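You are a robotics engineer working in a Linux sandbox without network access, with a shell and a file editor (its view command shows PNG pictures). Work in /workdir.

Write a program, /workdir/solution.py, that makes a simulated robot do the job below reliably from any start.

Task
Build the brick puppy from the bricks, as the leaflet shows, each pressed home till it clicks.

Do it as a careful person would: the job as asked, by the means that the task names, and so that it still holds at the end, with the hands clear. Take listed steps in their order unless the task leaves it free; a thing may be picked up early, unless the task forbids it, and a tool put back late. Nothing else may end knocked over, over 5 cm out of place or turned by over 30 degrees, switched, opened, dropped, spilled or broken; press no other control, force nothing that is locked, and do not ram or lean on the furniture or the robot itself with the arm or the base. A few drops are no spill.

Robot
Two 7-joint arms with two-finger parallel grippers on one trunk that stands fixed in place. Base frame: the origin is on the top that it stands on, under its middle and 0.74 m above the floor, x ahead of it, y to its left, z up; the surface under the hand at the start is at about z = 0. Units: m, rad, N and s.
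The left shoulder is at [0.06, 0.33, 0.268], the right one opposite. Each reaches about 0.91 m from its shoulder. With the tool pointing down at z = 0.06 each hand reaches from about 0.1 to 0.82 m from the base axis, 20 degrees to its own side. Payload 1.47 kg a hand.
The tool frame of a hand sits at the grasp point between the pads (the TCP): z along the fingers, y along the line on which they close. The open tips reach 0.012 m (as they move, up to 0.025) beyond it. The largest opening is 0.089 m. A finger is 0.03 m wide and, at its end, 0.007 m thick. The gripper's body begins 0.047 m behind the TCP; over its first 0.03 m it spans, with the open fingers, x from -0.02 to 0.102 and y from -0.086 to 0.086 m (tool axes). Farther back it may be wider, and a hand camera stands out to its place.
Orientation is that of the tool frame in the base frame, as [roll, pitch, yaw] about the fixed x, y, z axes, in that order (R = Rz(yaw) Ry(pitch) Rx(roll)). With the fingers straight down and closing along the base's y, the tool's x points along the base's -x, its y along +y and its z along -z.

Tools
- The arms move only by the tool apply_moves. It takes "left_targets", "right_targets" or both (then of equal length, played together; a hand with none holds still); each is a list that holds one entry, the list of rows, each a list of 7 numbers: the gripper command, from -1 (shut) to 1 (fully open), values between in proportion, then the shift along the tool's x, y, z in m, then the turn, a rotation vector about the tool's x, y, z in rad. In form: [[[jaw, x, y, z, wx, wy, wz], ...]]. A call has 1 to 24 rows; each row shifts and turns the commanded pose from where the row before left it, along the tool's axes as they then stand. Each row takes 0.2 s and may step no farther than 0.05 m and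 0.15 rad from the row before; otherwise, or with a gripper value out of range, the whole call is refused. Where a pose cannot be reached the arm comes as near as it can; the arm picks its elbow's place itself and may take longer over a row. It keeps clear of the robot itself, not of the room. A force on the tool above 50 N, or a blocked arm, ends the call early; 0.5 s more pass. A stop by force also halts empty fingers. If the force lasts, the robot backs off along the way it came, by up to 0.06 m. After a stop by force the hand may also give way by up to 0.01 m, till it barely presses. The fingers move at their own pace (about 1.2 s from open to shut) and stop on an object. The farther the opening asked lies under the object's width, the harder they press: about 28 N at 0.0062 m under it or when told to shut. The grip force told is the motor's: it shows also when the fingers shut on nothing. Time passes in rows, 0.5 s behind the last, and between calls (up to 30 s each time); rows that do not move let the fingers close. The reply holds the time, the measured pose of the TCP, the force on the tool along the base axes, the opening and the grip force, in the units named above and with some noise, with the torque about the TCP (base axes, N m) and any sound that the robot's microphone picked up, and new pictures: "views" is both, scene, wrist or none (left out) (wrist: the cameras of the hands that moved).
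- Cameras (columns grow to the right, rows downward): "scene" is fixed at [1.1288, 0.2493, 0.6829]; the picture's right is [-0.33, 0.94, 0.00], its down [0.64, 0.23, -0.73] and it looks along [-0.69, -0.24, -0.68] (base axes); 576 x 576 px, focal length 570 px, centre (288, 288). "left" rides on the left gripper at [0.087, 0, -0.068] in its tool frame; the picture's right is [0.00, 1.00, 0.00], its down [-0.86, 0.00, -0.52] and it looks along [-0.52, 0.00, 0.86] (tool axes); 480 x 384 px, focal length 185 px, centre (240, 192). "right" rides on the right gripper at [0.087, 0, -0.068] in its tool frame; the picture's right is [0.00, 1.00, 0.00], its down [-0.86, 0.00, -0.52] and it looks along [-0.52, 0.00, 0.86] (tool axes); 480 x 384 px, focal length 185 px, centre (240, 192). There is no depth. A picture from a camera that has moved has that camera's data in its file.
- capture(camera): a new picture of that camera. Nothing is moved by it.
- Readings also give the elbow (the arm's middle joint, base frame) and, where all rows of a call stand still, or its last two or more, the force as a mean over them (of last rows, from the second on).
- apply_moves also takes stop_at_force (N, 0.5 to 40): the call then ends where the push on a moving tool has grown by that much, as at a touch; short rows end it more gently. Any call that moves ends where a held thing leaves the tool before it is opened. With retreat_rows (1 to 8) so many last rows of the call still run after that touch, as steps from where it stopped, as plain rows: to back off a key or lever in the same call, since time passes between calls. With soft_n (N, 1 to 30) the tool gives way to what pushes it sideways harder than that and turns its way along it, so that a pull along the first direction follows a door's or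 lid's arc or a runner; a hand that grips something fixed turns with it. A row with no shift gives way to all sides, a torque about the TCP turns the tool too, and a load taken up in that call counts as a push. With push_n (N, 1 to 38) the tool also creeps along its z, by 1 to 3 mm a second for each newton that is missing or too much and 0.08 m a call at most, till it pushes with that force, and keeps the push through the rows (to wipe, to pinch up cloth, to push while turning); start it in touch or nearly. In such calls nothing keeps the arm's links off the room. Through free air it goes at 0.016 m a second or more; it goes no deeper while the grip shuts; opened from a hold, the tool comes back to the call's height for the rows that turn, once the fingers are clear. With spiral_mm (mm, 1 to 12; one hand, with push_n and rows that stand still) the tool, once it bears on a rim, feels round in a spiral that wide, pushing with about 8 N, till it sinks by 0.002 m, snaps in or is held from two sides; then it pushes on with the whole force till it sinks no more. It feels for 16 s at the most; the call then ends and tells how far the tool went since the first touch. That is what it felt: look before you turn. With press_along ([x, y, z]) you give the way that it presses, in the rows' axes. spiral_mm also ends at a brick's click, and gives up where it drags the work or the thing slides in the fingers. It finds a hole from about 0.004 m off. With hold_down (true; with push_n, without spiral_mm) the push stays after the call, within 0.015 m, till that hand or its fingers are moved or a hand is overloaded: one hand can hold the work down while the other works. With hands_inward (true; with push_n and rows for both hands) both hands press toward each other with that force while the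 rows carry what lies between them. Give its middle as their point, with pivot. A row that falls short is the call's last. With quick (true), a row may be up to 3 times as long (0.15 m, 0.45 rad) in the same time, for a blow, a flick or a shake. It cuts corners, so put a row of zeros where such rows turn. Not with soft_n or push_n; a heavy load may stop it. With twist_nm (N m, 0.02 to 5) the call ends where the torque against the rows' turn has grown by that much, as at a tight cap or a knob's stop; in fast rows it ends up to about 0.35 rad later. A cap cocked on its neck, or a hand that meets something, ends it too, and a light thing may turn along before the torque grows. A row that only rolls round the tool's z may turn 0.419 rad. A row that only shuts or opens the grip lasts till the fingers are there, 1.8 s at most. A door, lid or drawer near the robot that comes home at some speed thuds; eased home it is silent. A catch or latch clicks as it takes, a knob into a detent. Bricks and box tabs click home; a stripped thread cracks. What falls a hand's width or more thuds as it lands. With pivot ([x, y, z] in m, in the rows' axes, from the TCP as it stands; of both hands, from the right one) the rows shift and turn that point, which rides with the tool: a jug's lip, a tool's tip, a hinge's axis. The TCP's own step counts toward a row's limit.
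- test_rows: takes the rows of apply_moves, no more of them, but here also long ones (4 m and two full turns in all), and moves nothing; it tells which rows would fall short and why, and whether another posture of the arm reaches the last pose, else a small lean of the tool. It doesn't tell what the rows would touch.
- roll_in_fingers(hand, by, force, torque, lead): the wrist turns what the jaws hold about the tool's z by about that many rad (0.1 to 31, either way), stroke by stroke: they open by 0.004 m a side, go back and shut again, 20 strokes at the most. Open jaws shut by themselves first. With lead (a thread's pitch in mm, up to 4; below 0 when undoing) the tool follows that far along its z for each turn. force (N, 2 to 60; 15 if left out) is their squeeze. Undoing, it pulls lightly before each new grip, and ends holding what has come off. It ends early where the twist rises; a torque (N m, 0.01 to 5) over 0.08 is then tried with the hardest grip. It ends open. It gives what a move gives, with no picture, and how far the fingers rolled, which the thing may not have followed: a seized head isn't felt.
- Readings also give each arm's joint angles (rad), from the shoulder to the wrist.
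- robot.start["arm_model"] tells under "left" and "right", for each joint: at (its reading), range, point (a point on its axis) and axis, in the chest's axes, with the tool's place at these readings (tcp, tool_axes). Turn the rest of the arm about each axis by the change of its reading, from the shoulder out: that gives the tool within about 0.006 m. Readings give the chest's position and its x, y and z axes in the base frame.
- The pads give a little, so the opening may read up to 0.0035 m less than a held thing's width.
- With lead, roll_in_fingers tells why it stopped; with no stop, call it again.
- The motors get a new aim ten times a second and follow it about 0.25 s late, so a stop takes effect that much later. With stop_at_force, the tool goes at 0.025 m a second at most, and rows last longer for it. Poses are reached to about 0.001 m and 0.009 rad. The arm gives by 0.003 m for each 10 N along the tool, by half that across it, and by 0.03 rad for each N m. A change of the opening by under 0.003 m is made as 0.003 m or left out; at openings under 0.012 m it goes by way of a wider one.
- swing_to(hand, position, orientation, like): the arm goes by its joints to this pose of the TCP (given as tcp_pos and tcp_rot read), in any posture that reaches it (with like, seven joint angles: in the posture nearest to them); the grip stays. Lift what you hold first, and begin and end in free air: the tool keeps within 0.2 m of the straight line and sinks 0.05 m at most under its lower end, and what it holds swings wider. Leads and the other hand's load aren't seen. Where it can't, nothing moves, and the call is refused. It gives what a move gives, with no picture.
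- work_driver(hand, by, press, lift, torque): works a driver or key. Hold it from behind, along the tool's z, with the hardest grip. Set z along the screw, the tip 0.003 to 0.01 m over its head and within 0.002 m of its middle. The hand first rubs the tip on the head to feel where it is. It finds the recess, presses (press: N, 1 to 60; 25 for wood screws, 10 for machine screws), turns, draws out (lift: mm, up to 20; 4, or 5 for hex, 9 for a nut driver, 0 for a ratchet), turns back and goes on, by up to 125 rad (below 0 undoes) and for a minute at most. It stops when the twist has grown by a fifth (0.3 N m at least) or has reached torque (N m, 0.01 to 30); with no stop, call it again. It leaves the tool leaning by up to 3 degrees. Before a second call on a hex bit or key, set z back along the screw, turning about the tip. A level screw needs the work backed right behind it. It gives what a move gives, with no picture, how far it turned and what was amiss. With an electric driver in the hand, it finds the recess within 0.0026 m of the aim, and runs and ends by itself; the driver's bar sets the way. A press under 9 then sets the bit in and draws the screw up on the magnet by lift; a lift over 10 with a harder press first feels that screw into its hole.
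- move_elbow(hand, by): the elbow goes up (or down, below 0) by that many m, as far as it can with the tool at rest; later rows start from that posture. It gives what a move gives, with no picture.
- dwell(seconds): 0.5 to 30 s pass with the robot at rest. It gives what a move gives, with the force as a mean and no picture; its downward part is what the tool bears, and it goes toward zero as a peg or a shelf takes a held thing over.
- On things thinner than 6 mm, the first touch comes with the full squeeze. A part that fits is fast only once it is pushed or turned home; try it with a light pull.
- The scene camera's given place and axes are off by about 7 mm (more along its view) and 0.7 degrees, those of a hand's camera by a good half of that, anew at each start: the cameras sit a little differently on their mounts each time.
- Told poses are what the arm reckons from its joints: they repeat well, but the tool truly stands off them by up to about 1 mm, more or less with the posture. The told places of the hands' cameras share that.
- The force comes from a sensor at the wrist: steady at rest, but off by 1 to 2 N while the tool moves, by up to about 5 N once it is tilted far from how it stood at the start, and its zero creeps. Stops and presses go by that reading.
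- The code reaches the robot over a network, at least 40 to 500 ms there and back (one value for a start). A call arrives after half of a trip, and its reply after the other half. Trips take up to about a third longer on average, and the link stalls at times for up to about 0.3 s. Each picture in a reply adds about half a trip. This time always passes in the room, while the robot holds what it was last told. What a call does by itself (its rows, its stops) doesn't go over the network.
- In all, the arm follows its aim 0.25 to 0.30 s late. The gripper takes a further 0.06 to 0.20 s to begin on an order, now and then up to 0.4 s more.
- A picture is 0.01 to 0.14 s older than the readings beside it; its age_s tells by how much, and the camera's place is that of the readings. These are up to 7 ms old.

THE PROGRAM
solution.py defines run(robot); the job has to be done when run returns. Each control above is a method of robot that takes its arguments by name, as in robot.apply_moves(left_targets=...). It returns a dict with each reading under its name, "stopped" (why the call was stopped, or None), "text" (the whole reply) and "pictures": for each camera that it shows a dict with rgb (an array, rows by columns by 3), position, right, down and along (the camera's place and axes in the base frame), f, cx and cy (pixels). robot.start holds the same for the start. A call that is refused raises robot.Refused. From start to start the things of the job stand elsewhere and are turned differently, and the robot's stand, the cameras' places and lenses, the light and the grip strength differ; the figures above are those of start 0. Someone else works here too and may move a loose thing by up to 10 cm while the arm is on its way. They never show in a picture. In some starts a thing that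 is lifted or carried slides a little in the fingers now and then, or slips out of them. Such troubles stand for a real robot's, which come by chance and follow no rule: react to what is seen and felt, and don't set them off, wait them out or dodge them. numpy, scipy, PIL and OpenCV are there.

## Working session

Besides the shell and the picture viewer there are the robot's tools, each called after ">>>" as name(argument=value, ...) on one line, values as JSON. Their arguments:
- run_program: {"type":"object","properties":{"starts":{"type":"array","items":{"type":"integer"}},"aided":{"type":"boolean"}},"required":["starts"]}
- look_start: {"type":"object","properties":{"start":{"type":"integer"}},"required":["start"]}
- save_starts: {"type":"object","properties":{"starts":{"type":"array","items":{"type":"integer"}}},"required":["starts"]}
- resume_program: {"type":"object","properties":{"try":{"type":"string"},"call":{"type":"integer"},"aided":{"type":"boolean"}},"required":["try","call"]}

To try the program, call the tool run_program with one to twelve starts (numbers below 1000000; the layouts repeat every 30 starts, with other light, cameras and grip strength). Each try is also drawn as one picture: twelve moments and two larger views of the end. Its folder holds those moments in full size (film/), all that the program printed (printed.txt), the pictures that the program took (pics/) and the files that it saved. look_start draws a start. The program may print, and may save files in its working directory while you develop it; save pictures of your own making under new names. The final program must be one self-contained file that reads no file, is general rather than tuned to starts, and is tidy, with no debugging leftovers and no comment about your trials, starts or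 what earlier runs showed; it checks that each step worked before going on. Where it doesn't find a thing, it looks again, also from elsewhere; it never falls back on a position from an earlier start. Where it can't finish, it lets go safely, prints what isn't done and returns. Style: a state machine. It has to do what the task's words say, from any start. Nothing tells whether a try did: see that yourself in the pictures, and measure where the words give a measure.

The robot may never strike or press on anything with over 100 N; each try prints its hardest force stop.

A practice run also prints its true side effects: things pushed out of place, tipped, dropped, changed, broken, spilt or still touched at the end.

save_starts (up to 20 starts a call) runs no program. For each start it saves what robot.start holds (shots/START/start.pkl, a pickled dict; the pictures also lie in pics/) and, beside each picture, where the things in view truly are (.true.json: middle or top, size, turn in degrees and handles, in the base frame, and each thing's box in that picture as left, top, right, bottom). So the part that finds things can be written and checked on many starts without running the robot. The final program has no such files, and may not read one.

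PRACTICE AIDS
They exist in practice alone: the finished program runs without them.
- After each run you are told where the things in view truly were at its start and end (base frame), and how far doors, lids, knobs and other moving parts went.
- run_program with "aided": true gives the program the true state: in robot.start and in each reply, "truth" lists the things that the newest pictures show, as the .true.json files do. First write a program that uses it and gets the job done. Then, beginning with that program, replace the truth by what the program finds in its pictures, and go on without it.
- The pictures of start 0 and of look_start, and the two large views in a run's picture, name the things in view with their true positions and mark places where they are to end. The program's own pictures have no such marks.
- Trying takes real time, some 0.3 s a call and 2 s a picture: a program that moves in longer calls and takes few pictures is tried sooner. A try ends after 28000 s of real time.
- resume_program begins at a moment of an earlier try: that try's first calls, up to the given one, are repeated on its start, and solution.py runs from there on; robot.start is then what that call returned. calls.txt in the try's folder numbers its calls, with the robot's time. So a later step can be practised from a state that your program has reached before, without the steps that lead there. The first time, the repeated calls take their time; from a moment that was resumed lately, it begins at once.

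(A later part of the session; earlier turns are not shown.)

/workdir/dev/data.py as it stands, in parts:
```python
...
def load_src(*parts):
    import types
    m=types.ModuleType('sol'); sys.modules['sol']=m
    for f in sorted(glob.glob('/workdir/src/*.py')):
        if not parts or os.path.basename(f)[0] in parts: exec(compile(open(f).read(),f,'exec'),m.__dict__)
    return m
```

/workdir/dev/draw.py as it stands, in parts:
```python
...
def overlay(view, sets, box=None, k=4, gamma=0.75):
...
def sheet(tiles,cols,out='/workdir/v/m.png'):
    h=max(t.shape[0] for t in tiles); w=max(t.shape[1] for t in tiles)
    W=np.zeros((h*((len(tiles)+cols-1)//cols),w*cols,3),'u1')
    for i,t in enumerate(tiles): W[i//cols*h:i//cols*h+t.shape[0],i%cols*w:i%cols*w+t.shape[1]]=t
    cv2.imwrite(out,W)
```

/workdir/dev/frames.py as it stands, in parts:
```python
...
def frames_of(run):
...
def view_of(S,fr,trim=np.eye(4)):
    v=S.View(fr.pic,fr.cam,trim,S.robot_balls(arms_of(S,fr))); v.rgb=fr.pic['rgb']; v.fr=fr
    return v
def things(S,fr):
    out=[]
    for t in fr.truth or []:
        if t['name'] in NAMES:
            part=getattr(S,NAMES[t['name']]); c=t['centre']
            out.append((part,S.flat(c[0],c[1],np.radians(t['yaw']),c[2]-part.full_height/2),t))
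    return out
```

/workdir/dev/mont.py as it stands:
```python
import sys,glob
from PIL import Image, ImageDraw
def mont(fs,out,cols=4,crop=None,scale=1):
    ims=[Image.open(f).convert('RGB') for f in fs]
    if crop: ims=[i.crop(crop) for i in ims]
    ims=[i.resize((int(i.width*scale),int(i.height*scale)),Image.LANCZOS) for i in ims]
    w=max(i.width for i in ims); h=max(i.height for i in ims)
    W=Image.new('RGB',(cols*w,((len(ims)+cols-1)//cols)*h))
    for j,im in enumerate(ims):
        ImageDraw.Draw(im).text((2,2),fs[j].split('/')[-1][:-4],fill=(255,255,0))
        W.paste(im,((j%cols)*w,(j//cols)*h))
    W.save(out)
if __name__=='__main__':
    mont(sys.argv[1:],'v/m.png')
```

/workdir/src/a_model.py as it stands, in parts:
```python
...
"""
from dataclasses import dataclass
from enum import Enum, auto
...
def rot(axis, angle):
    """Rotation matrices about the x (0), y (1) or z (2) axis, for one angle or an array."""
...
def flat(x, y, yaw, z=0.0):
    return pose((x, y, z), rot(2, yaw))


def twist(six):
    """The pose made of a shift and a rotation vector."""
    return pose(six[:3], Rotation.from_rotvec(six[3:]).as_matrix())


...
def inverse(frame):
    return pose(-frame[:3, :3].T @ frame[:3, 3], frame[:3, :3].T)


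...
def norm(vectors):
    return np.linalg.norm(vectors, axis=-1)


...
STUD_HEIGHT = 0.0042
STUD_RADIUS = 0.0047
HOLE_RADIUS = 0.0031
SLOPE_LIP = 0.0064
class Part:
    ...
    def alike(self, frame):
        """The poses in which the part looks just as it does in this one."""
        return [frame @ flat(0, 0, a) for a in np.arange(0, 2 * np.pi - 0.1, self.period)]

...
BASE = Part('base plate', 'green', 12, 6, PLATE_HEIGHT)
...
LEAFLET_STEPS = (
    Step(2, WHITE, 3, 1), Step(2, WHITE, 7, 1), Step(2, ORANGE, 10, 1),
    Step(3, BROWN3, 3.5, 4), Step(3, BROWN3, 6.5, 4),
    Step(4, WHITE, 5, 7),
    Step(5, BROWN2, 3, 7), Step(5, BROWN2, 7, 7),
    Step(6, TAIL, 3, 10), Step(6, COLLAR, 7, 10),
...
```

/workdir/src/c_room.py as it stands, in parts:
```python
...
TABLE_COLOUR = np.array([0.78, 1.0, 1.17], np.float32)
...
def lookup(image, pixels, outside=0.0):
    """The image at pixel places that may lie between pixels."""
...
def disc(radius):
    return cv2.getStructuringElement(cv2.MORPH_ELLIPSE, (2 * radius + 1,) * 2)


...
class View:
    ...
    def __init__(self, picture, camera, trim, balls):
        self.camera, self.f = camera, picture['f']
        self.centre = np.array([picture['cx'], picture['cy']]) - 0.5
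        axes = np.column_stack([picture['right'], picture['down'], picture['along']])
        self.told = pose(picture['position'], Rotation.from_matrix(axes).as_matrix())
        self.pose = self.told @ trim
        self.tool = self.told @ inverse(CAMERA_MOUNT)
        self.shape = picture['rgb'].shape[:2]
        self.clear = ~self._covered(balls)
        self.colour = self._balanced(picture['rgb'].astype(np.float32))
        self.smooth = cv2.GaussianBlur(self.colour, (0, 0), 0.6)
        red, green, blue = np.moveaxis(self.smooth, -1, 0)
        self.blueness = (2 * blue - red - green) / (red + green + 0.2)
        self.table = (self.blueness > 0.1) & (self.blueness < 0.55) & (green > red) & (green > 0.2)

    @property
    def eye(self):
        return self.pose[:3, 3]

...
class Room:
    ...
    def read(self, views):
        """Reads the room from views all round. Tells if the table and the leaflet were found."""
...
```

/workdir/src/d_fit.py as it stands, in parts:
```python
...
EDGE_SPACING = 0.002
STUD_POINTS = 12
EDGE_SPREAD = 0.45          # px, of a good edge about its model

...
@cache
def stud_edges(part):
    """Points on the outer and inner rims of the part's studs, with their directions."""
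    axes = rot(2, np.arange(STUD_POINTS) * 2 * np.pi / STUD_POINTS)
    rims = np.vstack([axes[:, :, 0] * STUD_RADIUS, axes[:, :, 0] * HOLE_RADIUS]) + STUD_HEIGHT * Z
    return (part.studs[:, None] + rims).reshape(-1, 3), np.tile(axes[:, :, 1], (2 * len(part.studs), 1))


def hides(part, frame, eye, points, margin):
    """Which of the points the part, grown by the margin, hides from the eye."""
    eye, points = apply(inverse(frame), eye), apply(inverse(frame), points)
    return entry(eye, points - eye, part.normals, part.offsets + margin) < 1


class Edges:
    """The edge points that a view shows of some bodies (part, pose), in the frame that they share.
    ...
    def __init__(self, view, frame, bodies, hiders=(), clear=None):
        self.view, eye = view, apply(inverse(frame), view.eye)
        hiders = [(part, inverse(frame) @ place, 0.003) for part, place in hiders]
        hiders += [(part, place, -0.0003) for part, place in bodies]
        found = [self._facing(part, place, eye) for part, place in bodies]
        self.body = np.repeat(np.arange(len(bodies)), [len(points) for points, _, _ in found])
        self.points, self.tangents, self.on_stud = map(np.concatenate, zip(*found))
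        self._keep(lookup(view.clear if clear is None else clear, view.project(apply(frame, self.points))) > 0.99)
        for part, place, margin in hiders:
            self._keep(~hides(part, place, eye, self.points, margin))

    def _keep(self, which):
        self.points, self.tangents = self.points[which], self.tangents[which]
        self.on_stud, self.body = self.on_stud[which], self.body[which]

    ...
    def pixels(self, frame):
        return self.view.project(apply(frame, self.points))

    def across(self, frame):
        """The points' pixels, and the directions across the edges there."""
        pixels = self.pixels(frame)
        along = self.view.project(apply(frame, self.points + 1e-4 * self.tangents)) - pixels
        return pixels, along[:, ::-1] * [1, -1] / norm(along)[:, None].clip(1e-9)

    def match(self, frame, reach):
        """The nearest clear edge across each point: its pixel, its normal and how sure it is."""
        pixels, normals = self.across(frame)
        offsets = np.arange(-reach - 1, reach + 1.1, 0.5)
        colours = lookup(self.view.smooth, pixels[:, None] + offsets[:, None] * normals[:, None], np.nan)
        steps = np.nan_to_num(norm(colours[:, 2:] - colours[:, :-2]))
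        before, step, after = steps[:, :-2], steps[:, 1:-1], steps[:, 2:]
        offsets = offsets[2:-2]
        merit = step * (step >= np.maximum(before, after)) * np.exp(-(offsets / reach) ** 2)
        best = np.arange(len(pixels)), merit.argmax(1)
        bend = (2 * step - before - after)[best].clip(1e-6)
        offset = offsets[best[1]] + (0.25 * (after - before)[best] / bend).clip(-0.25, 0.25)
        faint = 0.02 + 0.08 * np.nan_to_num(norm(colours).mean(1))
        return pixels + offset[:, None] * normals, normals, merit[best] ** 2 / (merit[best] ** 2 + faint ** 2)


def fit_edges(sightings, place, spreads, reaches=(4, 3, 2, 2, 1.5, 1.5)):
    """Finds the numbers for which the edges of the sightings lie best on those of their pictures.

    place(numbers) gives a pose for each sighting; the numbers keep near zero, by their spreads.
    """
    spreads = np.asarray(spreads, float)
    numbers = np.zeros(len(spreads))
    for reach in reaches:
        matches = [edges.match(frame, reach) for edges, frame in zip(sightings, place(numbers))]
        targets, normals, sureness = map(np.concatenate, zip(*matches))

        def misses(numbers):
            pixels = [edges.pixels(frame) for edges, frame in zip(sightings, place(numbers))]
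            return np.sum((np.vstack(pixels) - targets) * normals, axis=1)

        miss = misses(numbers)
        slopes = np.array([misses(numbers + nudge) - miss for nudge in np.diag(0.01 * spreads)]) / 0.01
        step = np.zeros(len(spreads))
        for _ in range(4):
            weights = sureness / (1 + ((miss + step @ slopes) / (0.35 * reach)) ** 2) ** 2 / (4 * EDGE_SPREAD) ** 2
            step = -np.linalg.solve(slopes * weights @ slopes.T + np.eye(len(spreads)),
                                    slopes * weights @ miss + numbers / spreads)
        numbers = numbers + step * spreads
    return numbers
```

View /workdir/v/m.png

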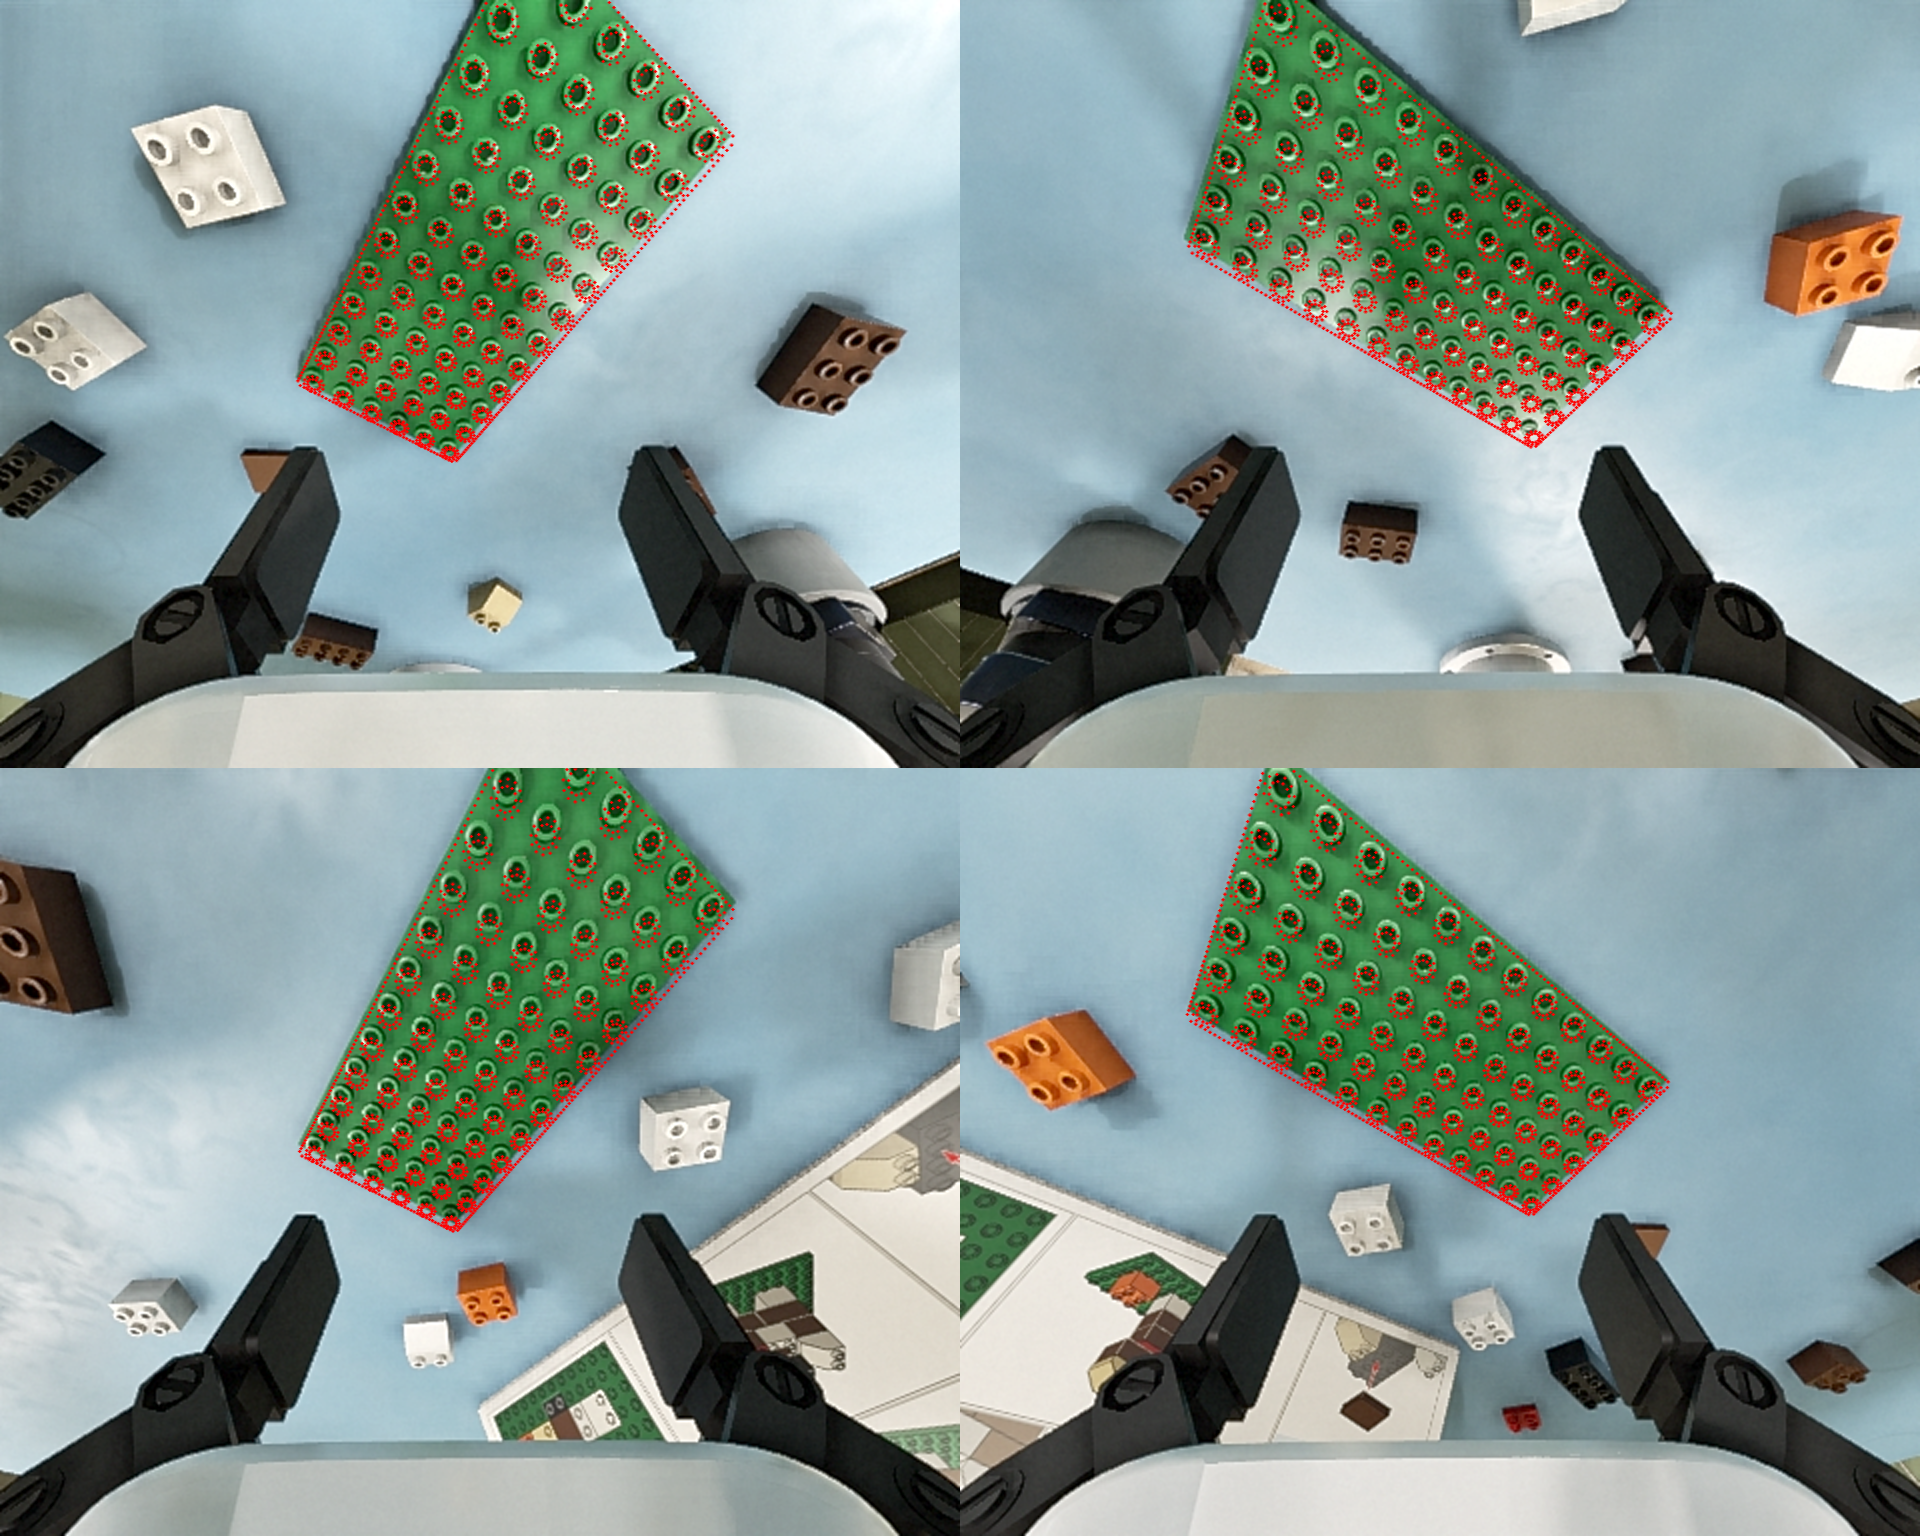

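```bash
cd /workdir; python - <<'EOF'
p='/workdir/src/d_fit.py'; s=open(p).read()
s=s.replace("""        faint = 0.02 + 0.08 * np.nan_to_num(norm(colours).mean(1))
        return pixels + offset[:, None] * normals, normals, merit[best] ** 2 / (merit[best] ** 2 + faint ** 2)
""","""        faint = 0.02 + 0.08 * np.nan_to_num(norm(colours).mean(1))
        sureness = merit[best] ** 2 / (merit[best] ** 2 + faint ** 2)
        return pixels + offset[:, None] * normals, normals, sureness * ~(self.on_stud & (reach > 3))
""")
open(p,'w').write(s)
EOF
cat > dev/t_cal.py <<'EOF'
import sys; sys.path.insert(0,'/workdir/dev')
from frames import *; from draw import *
import time
S=load_src('a','b','c','d')
def plate_of(f):
    P=[t[1] for t in things(S,f) if t[0] is S.BASE]
    if not P: return None
    P[0][2,3]=0; return P[0]
def bodies_of(f,P):
    "built parts and the plate pose turned to match them"
    T=things(S,f)
    if f.n:
        best=max(S.BASE.alike(P),key=lambda Q:sum(any(p is s.part and np.linalg.norm((Q@s.place)[:3,3]-fr[:3,3])<.005 for p,fr,t in T) for s in S.LEAFLET_STEPS[:f.n]))
    else: best=P
    return best,[(S.BASE,np.eye(4))]+[(s.part,s.place) for s in S.LEAFLET_STEPS[:f.n]]
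def calibrate(fs):
    V=[view_of(S,f) for f in fs]; P,B=bodies_of(fs[0],plate_of(fs[0]))
    E=[S.Edges(v,P,B) for v in V]
    def place(x): return [v.told@S.inverse(S.twist(x[:6]))@S.inverse(v.told)@P@S.flat(*x[6:9])@S.flat(*x[9+3*i:12+3*i]) for i,v in enumerate(V)]
    x=S.fit_edges(E,place,[.004]*3+[.008]*3+[.005,.005,.03]+[.0004,.0004,.002]*len(V),(8,6,4,3,3,2,2,1.5,1.5))
    return x,V,E,place(x)
if __name__=='__main__':
  trims={}
  for run in ('015_start32','015_start33','015_start34','015_start51','011_start32','011_start33'):
    F=frames_of(run)
    for cam in ('left','right'):
        fs=[f for f in F if f.state=='CALIBRATE' and f.cam==cam][:4]
        if not fs: continue
        t=time.time(); x,V,E,PP=calibrate(fs); trims[run,cam]=S.twist(x[:6])
        R=[]
        for e,p in zip(E,PP):
            tg,n,w=e.match(p,1.5); r=((e.pixels(p)-tg)*n).sum(1); R.append([np.median(abs(r[~e.on_stud])),np.median(abs(r[e.on_stud]))])
        print(run,cam,fs[0].n,'trim',(x[:6]*1000).round(2),'plate',(x[6:9]*1000).round(1),'views',(x[9:]*1000).round(1),'res',np.mean(R,0).round(2),'%.1fs'%(time.time()-t))
        if run=='015_start33' and cam=='left': sheet([overlay(v,[(e.pixels(p),(0,0,255))],(80,0,400,250),k=3) for v,e,p in zip(V,E,PP)],2)
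  pickle.dump(trims,open('/workdir/dev/trims.pkl','wb'))
EOF
OMP_NUM_THREADS=1 python dev/t_cal.py
```

```text
015_start32 left 2 trim [-2.92 -1.34 -2.55 -2.12 -0.48  0.46] plate [-0.1  0.4  0.9] views [-0.1  0.1 -0.3  0.1 -0.1  0.  -0.1  0.1  0.4  0.1 -0.1 -0.1] res [0.25 0.36] 1.0s
015_start32 right 0 trim [-0.55  1.22 -6.47  4.17 -0.39  0.28] plate [-0.6  0.5  4.6] views [-0.   0.   0.2  0.  -0.   0.1 -0.1  0.   0.   0.  -0.  -0.2] res [0.23 0.27] 0.8s
015_start33 left 0 trim [ 0.74  3.07 -0.7  -4.65  1.06  0.15] plate [ 1.2 -0.3 -4.9] views [ 0.1 -0.7  0.1 -0.4  0.3  0.   0.1  0.1 -0.1  0.3  0.3 -0. ] res [0.34 0.34] 0.8s
015_start33 right 7 trim [-2.03  1.12 -2.17  1.04  1.81  1.69] plate [-0.5 -0.7  0.7] views [ 0.1 -0.   0.1  0.   0.   0.1 -0.  -0.1  0.1 -0.   0.1 -0.2] res [0.22 0.26] 0.8s
015_start34 left 5 trim [  3.58  -2.15 -10.44  -5.44   3.43   0.9 ] plate [ 0.1  0.5 -4.7] views [-0.   0.1  0.   0.1  0.   0.3  0.  -0.1 -0.1 -0.1 -0.1 -0.2] res [0.22 0.28] 0.8s
015_start34 right 0 trim [-1.05  0.28 -9.32  2.23 -3.14 -1.58] plate [-0.7  0.1  1.3] views [-0.   0.  -0.4  0.1  0.1  0.  -0.  -0.2  0.3 -0.1  0.1  0.1] res [0.2  0.56] 0.8s
015_start51 left 2 trim [-1.56 -1.36 -6.93 -2.41 -1.76 -1.38] plate [-0.6 -0.2 -7.4] views [-0.1 -0.  -0.  -0.1  0.1  0.5  0.1  0.1 -0.2  0.1 -0.1 -0.3] res [0.25 0.43] 0.8s
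015_start51 right 0 trim [-5.77  0.78 -0.97  1.93  0.51 -0.06] plate [ 0.8 -0.1 -6.8] views [ 0.1 -0.  -0.3 -0.1  0.   0.3  0.2 -0.   0.2 -0.1 -0.  -0.1] res [0.25 0.3 ] 0.8s
011_start32 right 0 trim [-0.45  1.2  -6.42  4.44 -0.78 -0.05] plate [-0.7  0.5  4.4] views [-0.1 -0.1  0.2 -0.   0.  -0.1 -0.1  0.   0.3  0.2  0.  -0.5] res [0.22 0.27] 0.8s
011_start33 left 0 trim [ 0.07  3.14 -0.77 -3.46  2.52  1.15] plate [ 1.1  0.3 -5.1] views [ 0.  -0.1  0.1 -0.1  0.   0.   0.   0.  -0.1  0.   0.  -0.1] res [0.24 0.28] 0.8s
```

View /workdir/v/m.png

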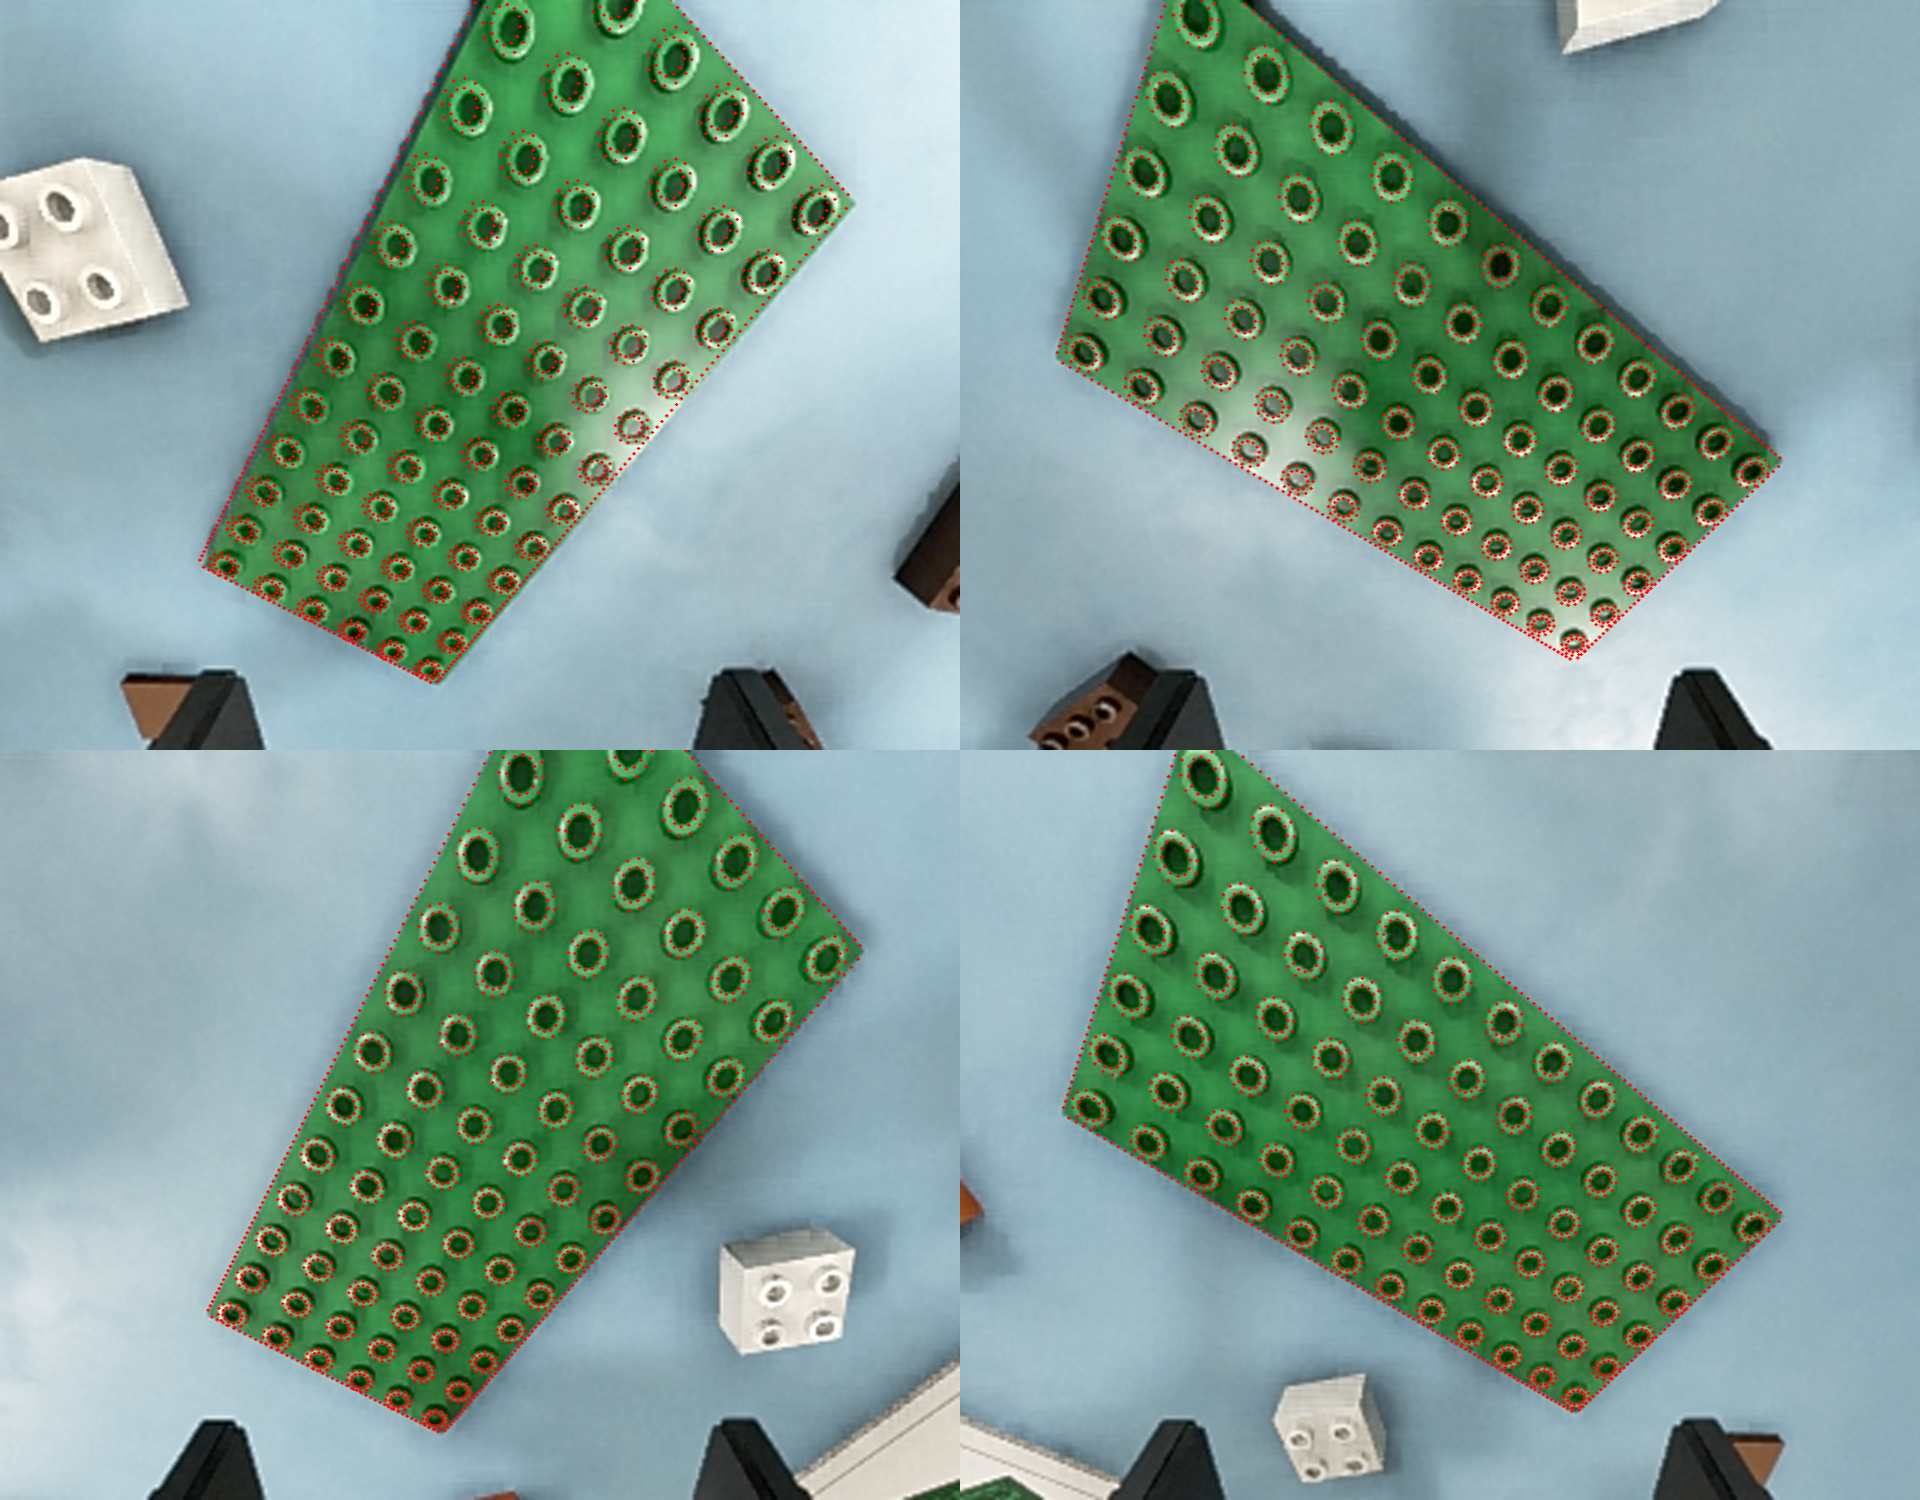

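```bash
cd /workdir; python - <<'EOF'
p='/workdir/src/d_fit.py'; s=open(p).read()
a=s.index("@cache\ndef stud_edges"); b=s.index("def hides")
s=s[:a]+'''@cache
def stud_edges(part):
    """Points along the middle of the rims of the part's studs, with their directions."""
    axes = rot(2, np.arange(STUD_POINTS) * 2 * np.pi / STUD_POINTS)
    rims = axes[:, :, 0] * RIM_RADIUS + STUD_HEIGHT * Z
    return (part.studs[:, None] + rims).reshape(-1, 3), np.tile(axes[:, :, 1], (len(part.studs), 1))


'''+s[b:]
a=s.index("    def match(self"); b=s.index("def fit_edges")
s=s[:a]+'''    def responses(self, frame, reach):
        """How clear an edge, or a bright rim, lies across each point at each half pixel's offset."""
        pixels, normals = self.across(frame)
        offsets = np.arange(-reach - 2, reach + 2.1, 0.5)
        colours = lookup(self.view.smooth, pixels[:, None] + offsets[:, None] * normals[:, None], np.nan)
        light = colours.mean(-1)
        steps = norm((colours[:, 4:-2] - colours[:, 2:-4]) @ SHADOWS_DAMPED)
        ridges = light[:, 3:-3] - (light[:, :-6] + light[:, 6:]) / 2
        faint = 0.015 + 0.06 * light.mean(1, keepdims=True)
        return pixels, normals, np.nan_to_num(np.where(self.on_stud[:, None], ridges.clip(0), steps) / faint)

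    def match(self, frame, reach):
        """The nearest clear edge across each point: its pixel, its normal and how sure it is."""
        pixels, normals, response = self.responses(frame, reach)
        before, here, after = response[:, :-2], response[:, 1:-1], response[:, 2:]
        offsets = np.arange(-reach, reach + 0.1, 0.5)
        merit = here * (here >= np.maximum(before, after)) * np.exp(-(offsets / reach) ** 2)
        best = np.arange(len(pixels)), merit.argmax(1)
        bend = (2 * here - before - after)[best].clip(1e-6)
        offset = offsets[best[1]] + (0.25 * (after - before)[best] / bend).clip(-0.25, 0.25)
        return pixels + offset[:, None] * normals, normals, merit[best] ** 2 / (merit[best] ** 2 + 1)


'''+s[b:]
s=s.replace("STUD_POINTS = 12\n","STUD_POINTS = 16\n").replace("EDGE_SPREAD = 0.45 ","SHADOWS_DAMPED = np.eye(3) - 0.65 * np.outer(TABLE_COLOUR, TABLE_COLOUR) / (TABLE_COLOUR @ TABLE_COLOUR)\nEDGE_SPREAD = 0.45 ")
open(p,'w').write(s)
p='/workdir/src/a_model.py'; s=open(p).read()
s=s.replace("HOLE_RADIUS = 0.0031","RIM_RADIUS = 0.0039")
open(p,'w').write(s)
EOF
OMP_NUM_THREADS=1 python dev/t_cal.py
```

```text
015_start32 left 2 trim [-3.01 -1.1  -2.43 -0.38 -0.08  0.72] plate [-0.1  0.4  0.9] views [-0.   0.1 -0.3  0.  -0.2 -0.1 -0.1  0.1  0.3  0.1 -0.1  0. ] res [0.25 0.28] 0.8s
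015_start32 right 0 trim [-0.59  1.54 -6.44  6.14 -0.19  0.42] plate [-0.6  0.5  4.5] views [ 0.   0.   0.1 -0.  -0.   0.1 -0.   0.   0.   0.  -0.  -0.2] res [0.2  0.24] 0.7s
015_start33 left 0 trim [-0.    3.24 -0.75 -2.55  2.77  1.19] plate [ 1.1  0.2 -5.4] views [-0.   0.1 -0.   0.  -0.1  0.1  0.   0.1 -0.2 -0.  -0.2  0.1] res [0.2  0.26] 0.8s
015_start33 right 7 trim [-2.06  1.23 -2.08  1.81  1.98  1.78] plate [-0.5 -0.7  0.7] views [ 0.1 -0.  -0.1 -0.   0.   0.1 -0.  -0.1 -0.  -0.   0.1 -0.1] res [0.2 0.2] 0.8s
015_start34 left 5 trim [ 1.79  3.37 -4.29  7.47 -3.65 -3.24] plate [-0.6  0.1 -8.5] views [ 0.1  0.3  0.2 -0.1 -0.3  0.1  0.1  0.3 -0.1 -0.1 -0.3 -0.2] res [0.72 1.12] 0.7s
015_start34 right 0 trim [-1.35  0.07 -9.2   2.53 -1.82 -0.74] plate [-0.7  0.2  1. ] views [-0.1  0.   0.2  0.1  0.  -0.3 -0.1 -0.1  0.2  0.   0.  -0.2] res [0.23 0.4 ] 0.6s
015_start51 left 2 trim [-1.52 -0.98 -6.77  0.14 -1.91 -1.47] plate [-0.6 -0.2 -7.1] views [-0.1 -0.   0.3 -0.1  0.1  0.3  0.1  0.1 -0.1  0.1 -0.1 -0.4] res [0.25 0.33] 0.8s
015_start51 right 0 trim [ 0.46  1.22 -2.63  0.32 -4.65  6.76] plate [ 1.   2.1 10.1] views [-0.1  0.3  0.3  0.1 -0.1 -0.3  0.1 -0.   0.  -0.2 -0.3 -0. ] res [0.77 1.09] 0.7s
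011_start32 right 0 trim [-0.52  1.46 -6.38  6.11 -0.5   0.14] plate [-0.7  0.5  4.4] views [-0.1 -0.1  0.2 -0.   0.  -0.1 -0.1  0.   0.3  0.2  0.1 -0.4] res [0.2  0.24] 0.7s
011_start33 left 0 trim [ 0.01  3.32 -0.8  -2.34  2.82  1.3 ] plate [ 1.1  0.3 -5.4] views [ 0.1 -0.1 -0.1 -0.1 -0.   0.1  0.   0.1  0.1  0.   0.1 -0.1] res [0.21 0.26] 0.7s
```

```bash
cd /workdir; cat > /tmp/a.py <<'EOF'
import sys; sys.path.insert(0,'dev')
from frames import *
from mont import mont
fs=[]
for run in ('015_start32','015_start33','015_start34','015_start51'):
    F=frames_of(run)
    for n in range(14):
        c=[f for f in F if f.n==n and f.state=='APPROACH']
        if c: fs.append(c[-1].file)
mont(fs,'v/m.png',10,(192,135,288,235),2)
EOF
python /tmp/a.py
```

```text
(no output)
```

View /workdir/v/m.png

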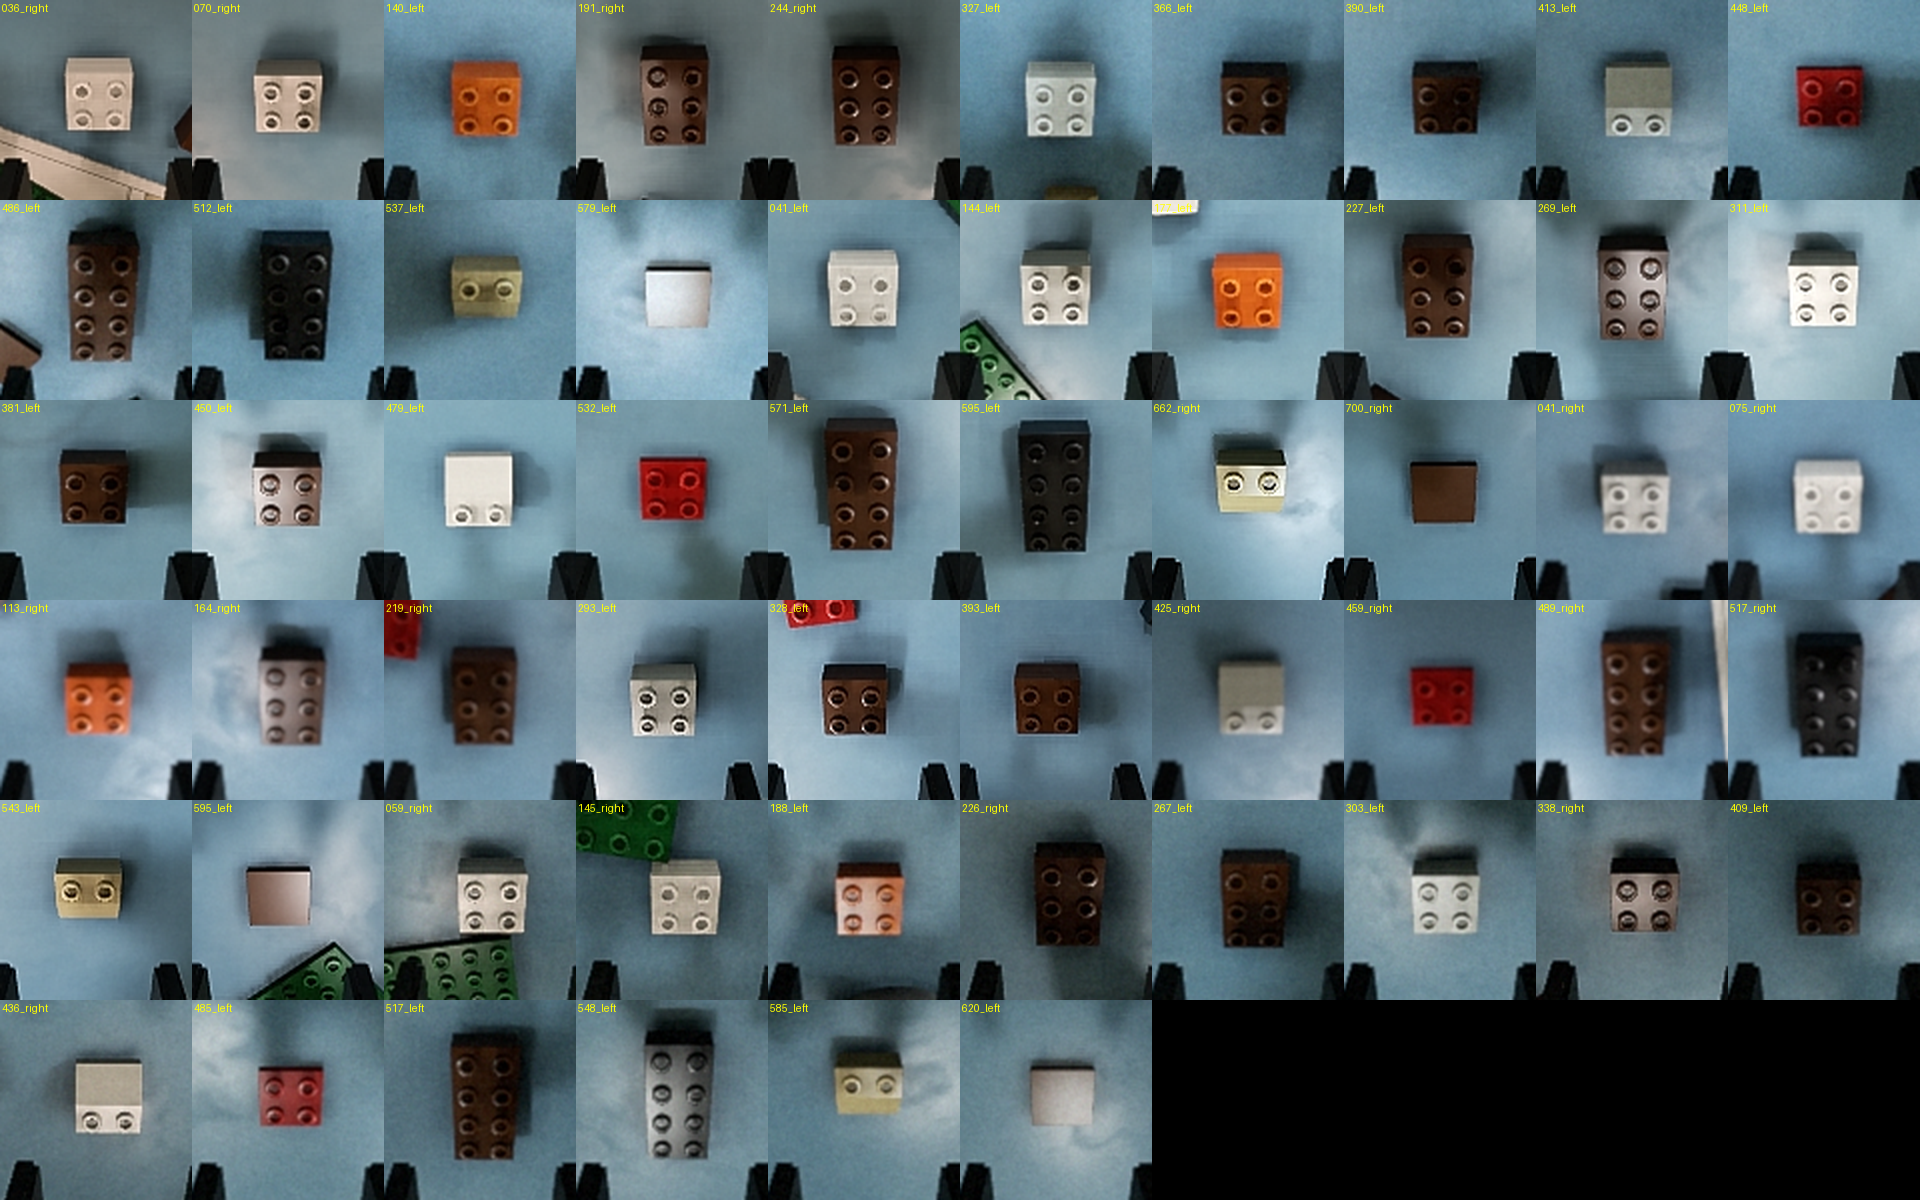

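```bash
cd /workdir; python - <<'EOF'
p='/workdir/src/d_fit.py'; s=open(p).read()
s=s.replace('''    def responses(self, frame, reach):''','''    def outline(self, mask):
        """The first body's edges alone, to be matched with the rim of a mask."""
        other = copy(self)
        other.image = cv2.GaussianBlur(np.float32(mask), (0, 0), 1.2)[..., None].repeat(3, -1)
        other._keep((self.body == 0) & ~self.on_stud)
        return other

    def responses(self, frame, reach):''').replace("lookup(self.view.smooth, pixels","lookup(self.image, pixels").replace("self.view, eye = view, apply","self.view, self.image, eye = view, view.smooth, apply")
s=s.replace("def fit_edges(sightings, place, spreads, reaches=(4, 3, 2, 2, 1.5, 1.5)):","def fit_edges(sightings, place, spreads, reaches=(3, 3, 2, 2, 1.5, 1.5), start=0.0):").replace("numbers = np.zeros(len(spreads))\n    for","numbers = np.zeros(len(spreads)) + start\n    for")
open(p,'w').write(s)
p='/workdir/src/a_model.py'; s=open(p).read()
s=s.replace("from dataclasses","from copy import copy\nfrom dataclasses")
open(p,'w').write(s)
p='/workdir/src/c_room.py'; s=open(p).read()
s=s.replace("""(green > red) & (green > 0.2)
""","""(green > red) & (green > 0.2)
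        self.green = green > 1.15 * np.maximum(red, blue) + 0.01
""")
open(p,'w').write(s)
p='/workdir/dev/t_cal.py'; s=open(p).read()
s=s.replace("""    x=S.fit_edges(E,place,[.004]*3+[.008]*3+[.005,.005,.03]+[.0004,.0004,.002]*len(V),(8,6,4,3,3,2,2,1.5,1.5))
""","""    sp=[.004]*3+[.008]*3+[.005,.005,.03]+[.0004,.0004,.002]*len(V)
    x=S.fit_edges([e.outline(cv2.morphologyEx(np.uint8(v.green),cv2.MORPH_CLOSE,S.disc(5))) for e,v in zip(E,V)],place,sp,(24,16,10,6,4))
    x0=x.copy()
    x=S.fit_edges(E,place,sp,start=x); print('   ',((x0-x)[:9]*1000).round(1))
""")
open(p,'w').write(s)
EOF
OMP_NUM_THREADS=1 python dev/t_cal.py
```

```text
    [-0.3  0.1 -0.9 -3.   1.2  0.7  0.1 -0.3 -1.1]
015_start32 left 2 trim [-3.01 -1.1  -2.43 -0.38 -0.08  0.72] plate [-0.1  0.4  0.9] views [-0.   0.1 -0.3  0.  -0.2 -0.1 -0.1  0.1  0.3  0.1 -0.1  0. ] res [0.25 0.28] 0.6s
    [-0.4 -0.6 -0.5 -5.2  1.3  0.9  0.2 -0.3 -0.2]
015_start32 right 0 trim [-0.59  1.54 -6.44  6.13 -0.19  0.42] plate [-0.6  0.5  4.5] views [ 0.   0.   0.1 -0.  -0.   0.1 -0.   0.   0.   0.  -0.  -0.2] res [0.2  0.24] 0.5s
    [ 0.1 -0.2 -0.6 -3.8 -0.4 -0.1  0.2 -0.4  0.9]
015_start33 left 0 trim [-0.    3.24 -0.75 -2.54  2.77  1.19] plate [ 1.1  0.2 -5.4] views [-0.   0.1 -0.   0.  -0.1  0.1  0.   0.1 -0.2 -0.  -0.2  0.1] res [0.2  0.26] 0.6s
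    [ 0.5  0.3 -1.  -1.8 -1.9 -1.2  0.2 -0.3  0.5]
015_start33 right 7 trim [-2.06  1.23 -2.08  1.81  1.98  1.78] plate [-0.5 -0.7  0.7] views [ 0.1 -0.  -0.1 -0.   0.   0.1 -0.  -0.1 -0.  -0.   0.1 -0.1] res [0.2 0.2] 0.7s
    [-0.1  0.4 -1.2 -1.1  0.6  0.3 -0.4  0.1 -0.8]
015_start34 left 5 trim [  3.61  -1.99 -10.3   -4.22   3.2    0.78] plate [ 0.1  0.5 -4.6] views [ 0.   0.1  0.2  0.1  0.   0.3  0.  -0.  -0.4 -0.1 -0.1 -0.1] res [0.22 0.25] 0.8s
    [ 0.2 -0.2 -1.  -4.3 -0.4 -0.4 -0.5  0.  -0.5]
015_start34 right 0 trim [-1.33  0.08 -9.2   2.62 -1.95 -0.83] plate [-0.7  0.2  0.9] views [-0.1  0.   0.2  0.1  0.  -0.2 -0.1 -0.1  0.2  0.   0.  -0.2] res [0.24 0.4 ] 0.7s
    [-0.2  0.3 -0.9 -1.7  0.7  0.5 -0.3 -0.  -0.5]
015_start51 left 2 trim [-1.52 -0.98 -6.77  0.12 -1.93 -1.49] plate [-0.6 -0.2 -7.1] views [-0.1 -0.   0.3 -0.1  0.1  0.3  0.1  0.1 -0.2  0.1 -0.1 -0.4] res [0.25 0.33] 0.6s
    [-0.1 -0.1 -0.6 -3.  -0.1  1.5 -0.2 -0.2 -0.4]
015_start51 right 0 trim [-5.85  1.4  -0.86  5.79  0.95  0.05] plate [ 0.8 -0.1 -6.4] views [ 0.1 -0.  -0.4 -0.1  0.   0.2  0.1 -0.   0.2 -0.1 -0.  -0. ] res [0.23 0.26] 0.6s
    [-0.3 -0.4 -0.5 -4.   1.3  0.8  0.2 -0.3 -0. ]
011_start32 right 0 trim [-0.52  1.46 -6.38  6.1  -0.49  0.14] plate [-0.7  0.5  4.4] views [-0.1 -0.1  0.3 -0.   0.  -0.1 -0.1  0.   0.3  0.2  0.1 -0.4] res [0.2  0.24] 0.6s
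    [ 0.2  0.  -0.6 -2.9 -0.8 -0.5  0.2 -0.4  1.1]
011_start33 left 0 trim [ 0.01  3.33 -0.8  -2.34  2.82  1.3 ] plate [ 1.1  0.3 -5.4] views [ 0.1 -0.1 -0.1 -0.1 -0.   0.1  0.   0.1  0.1  0.   0.1 -0.1] res [0.21 0.26] 0.7s
```

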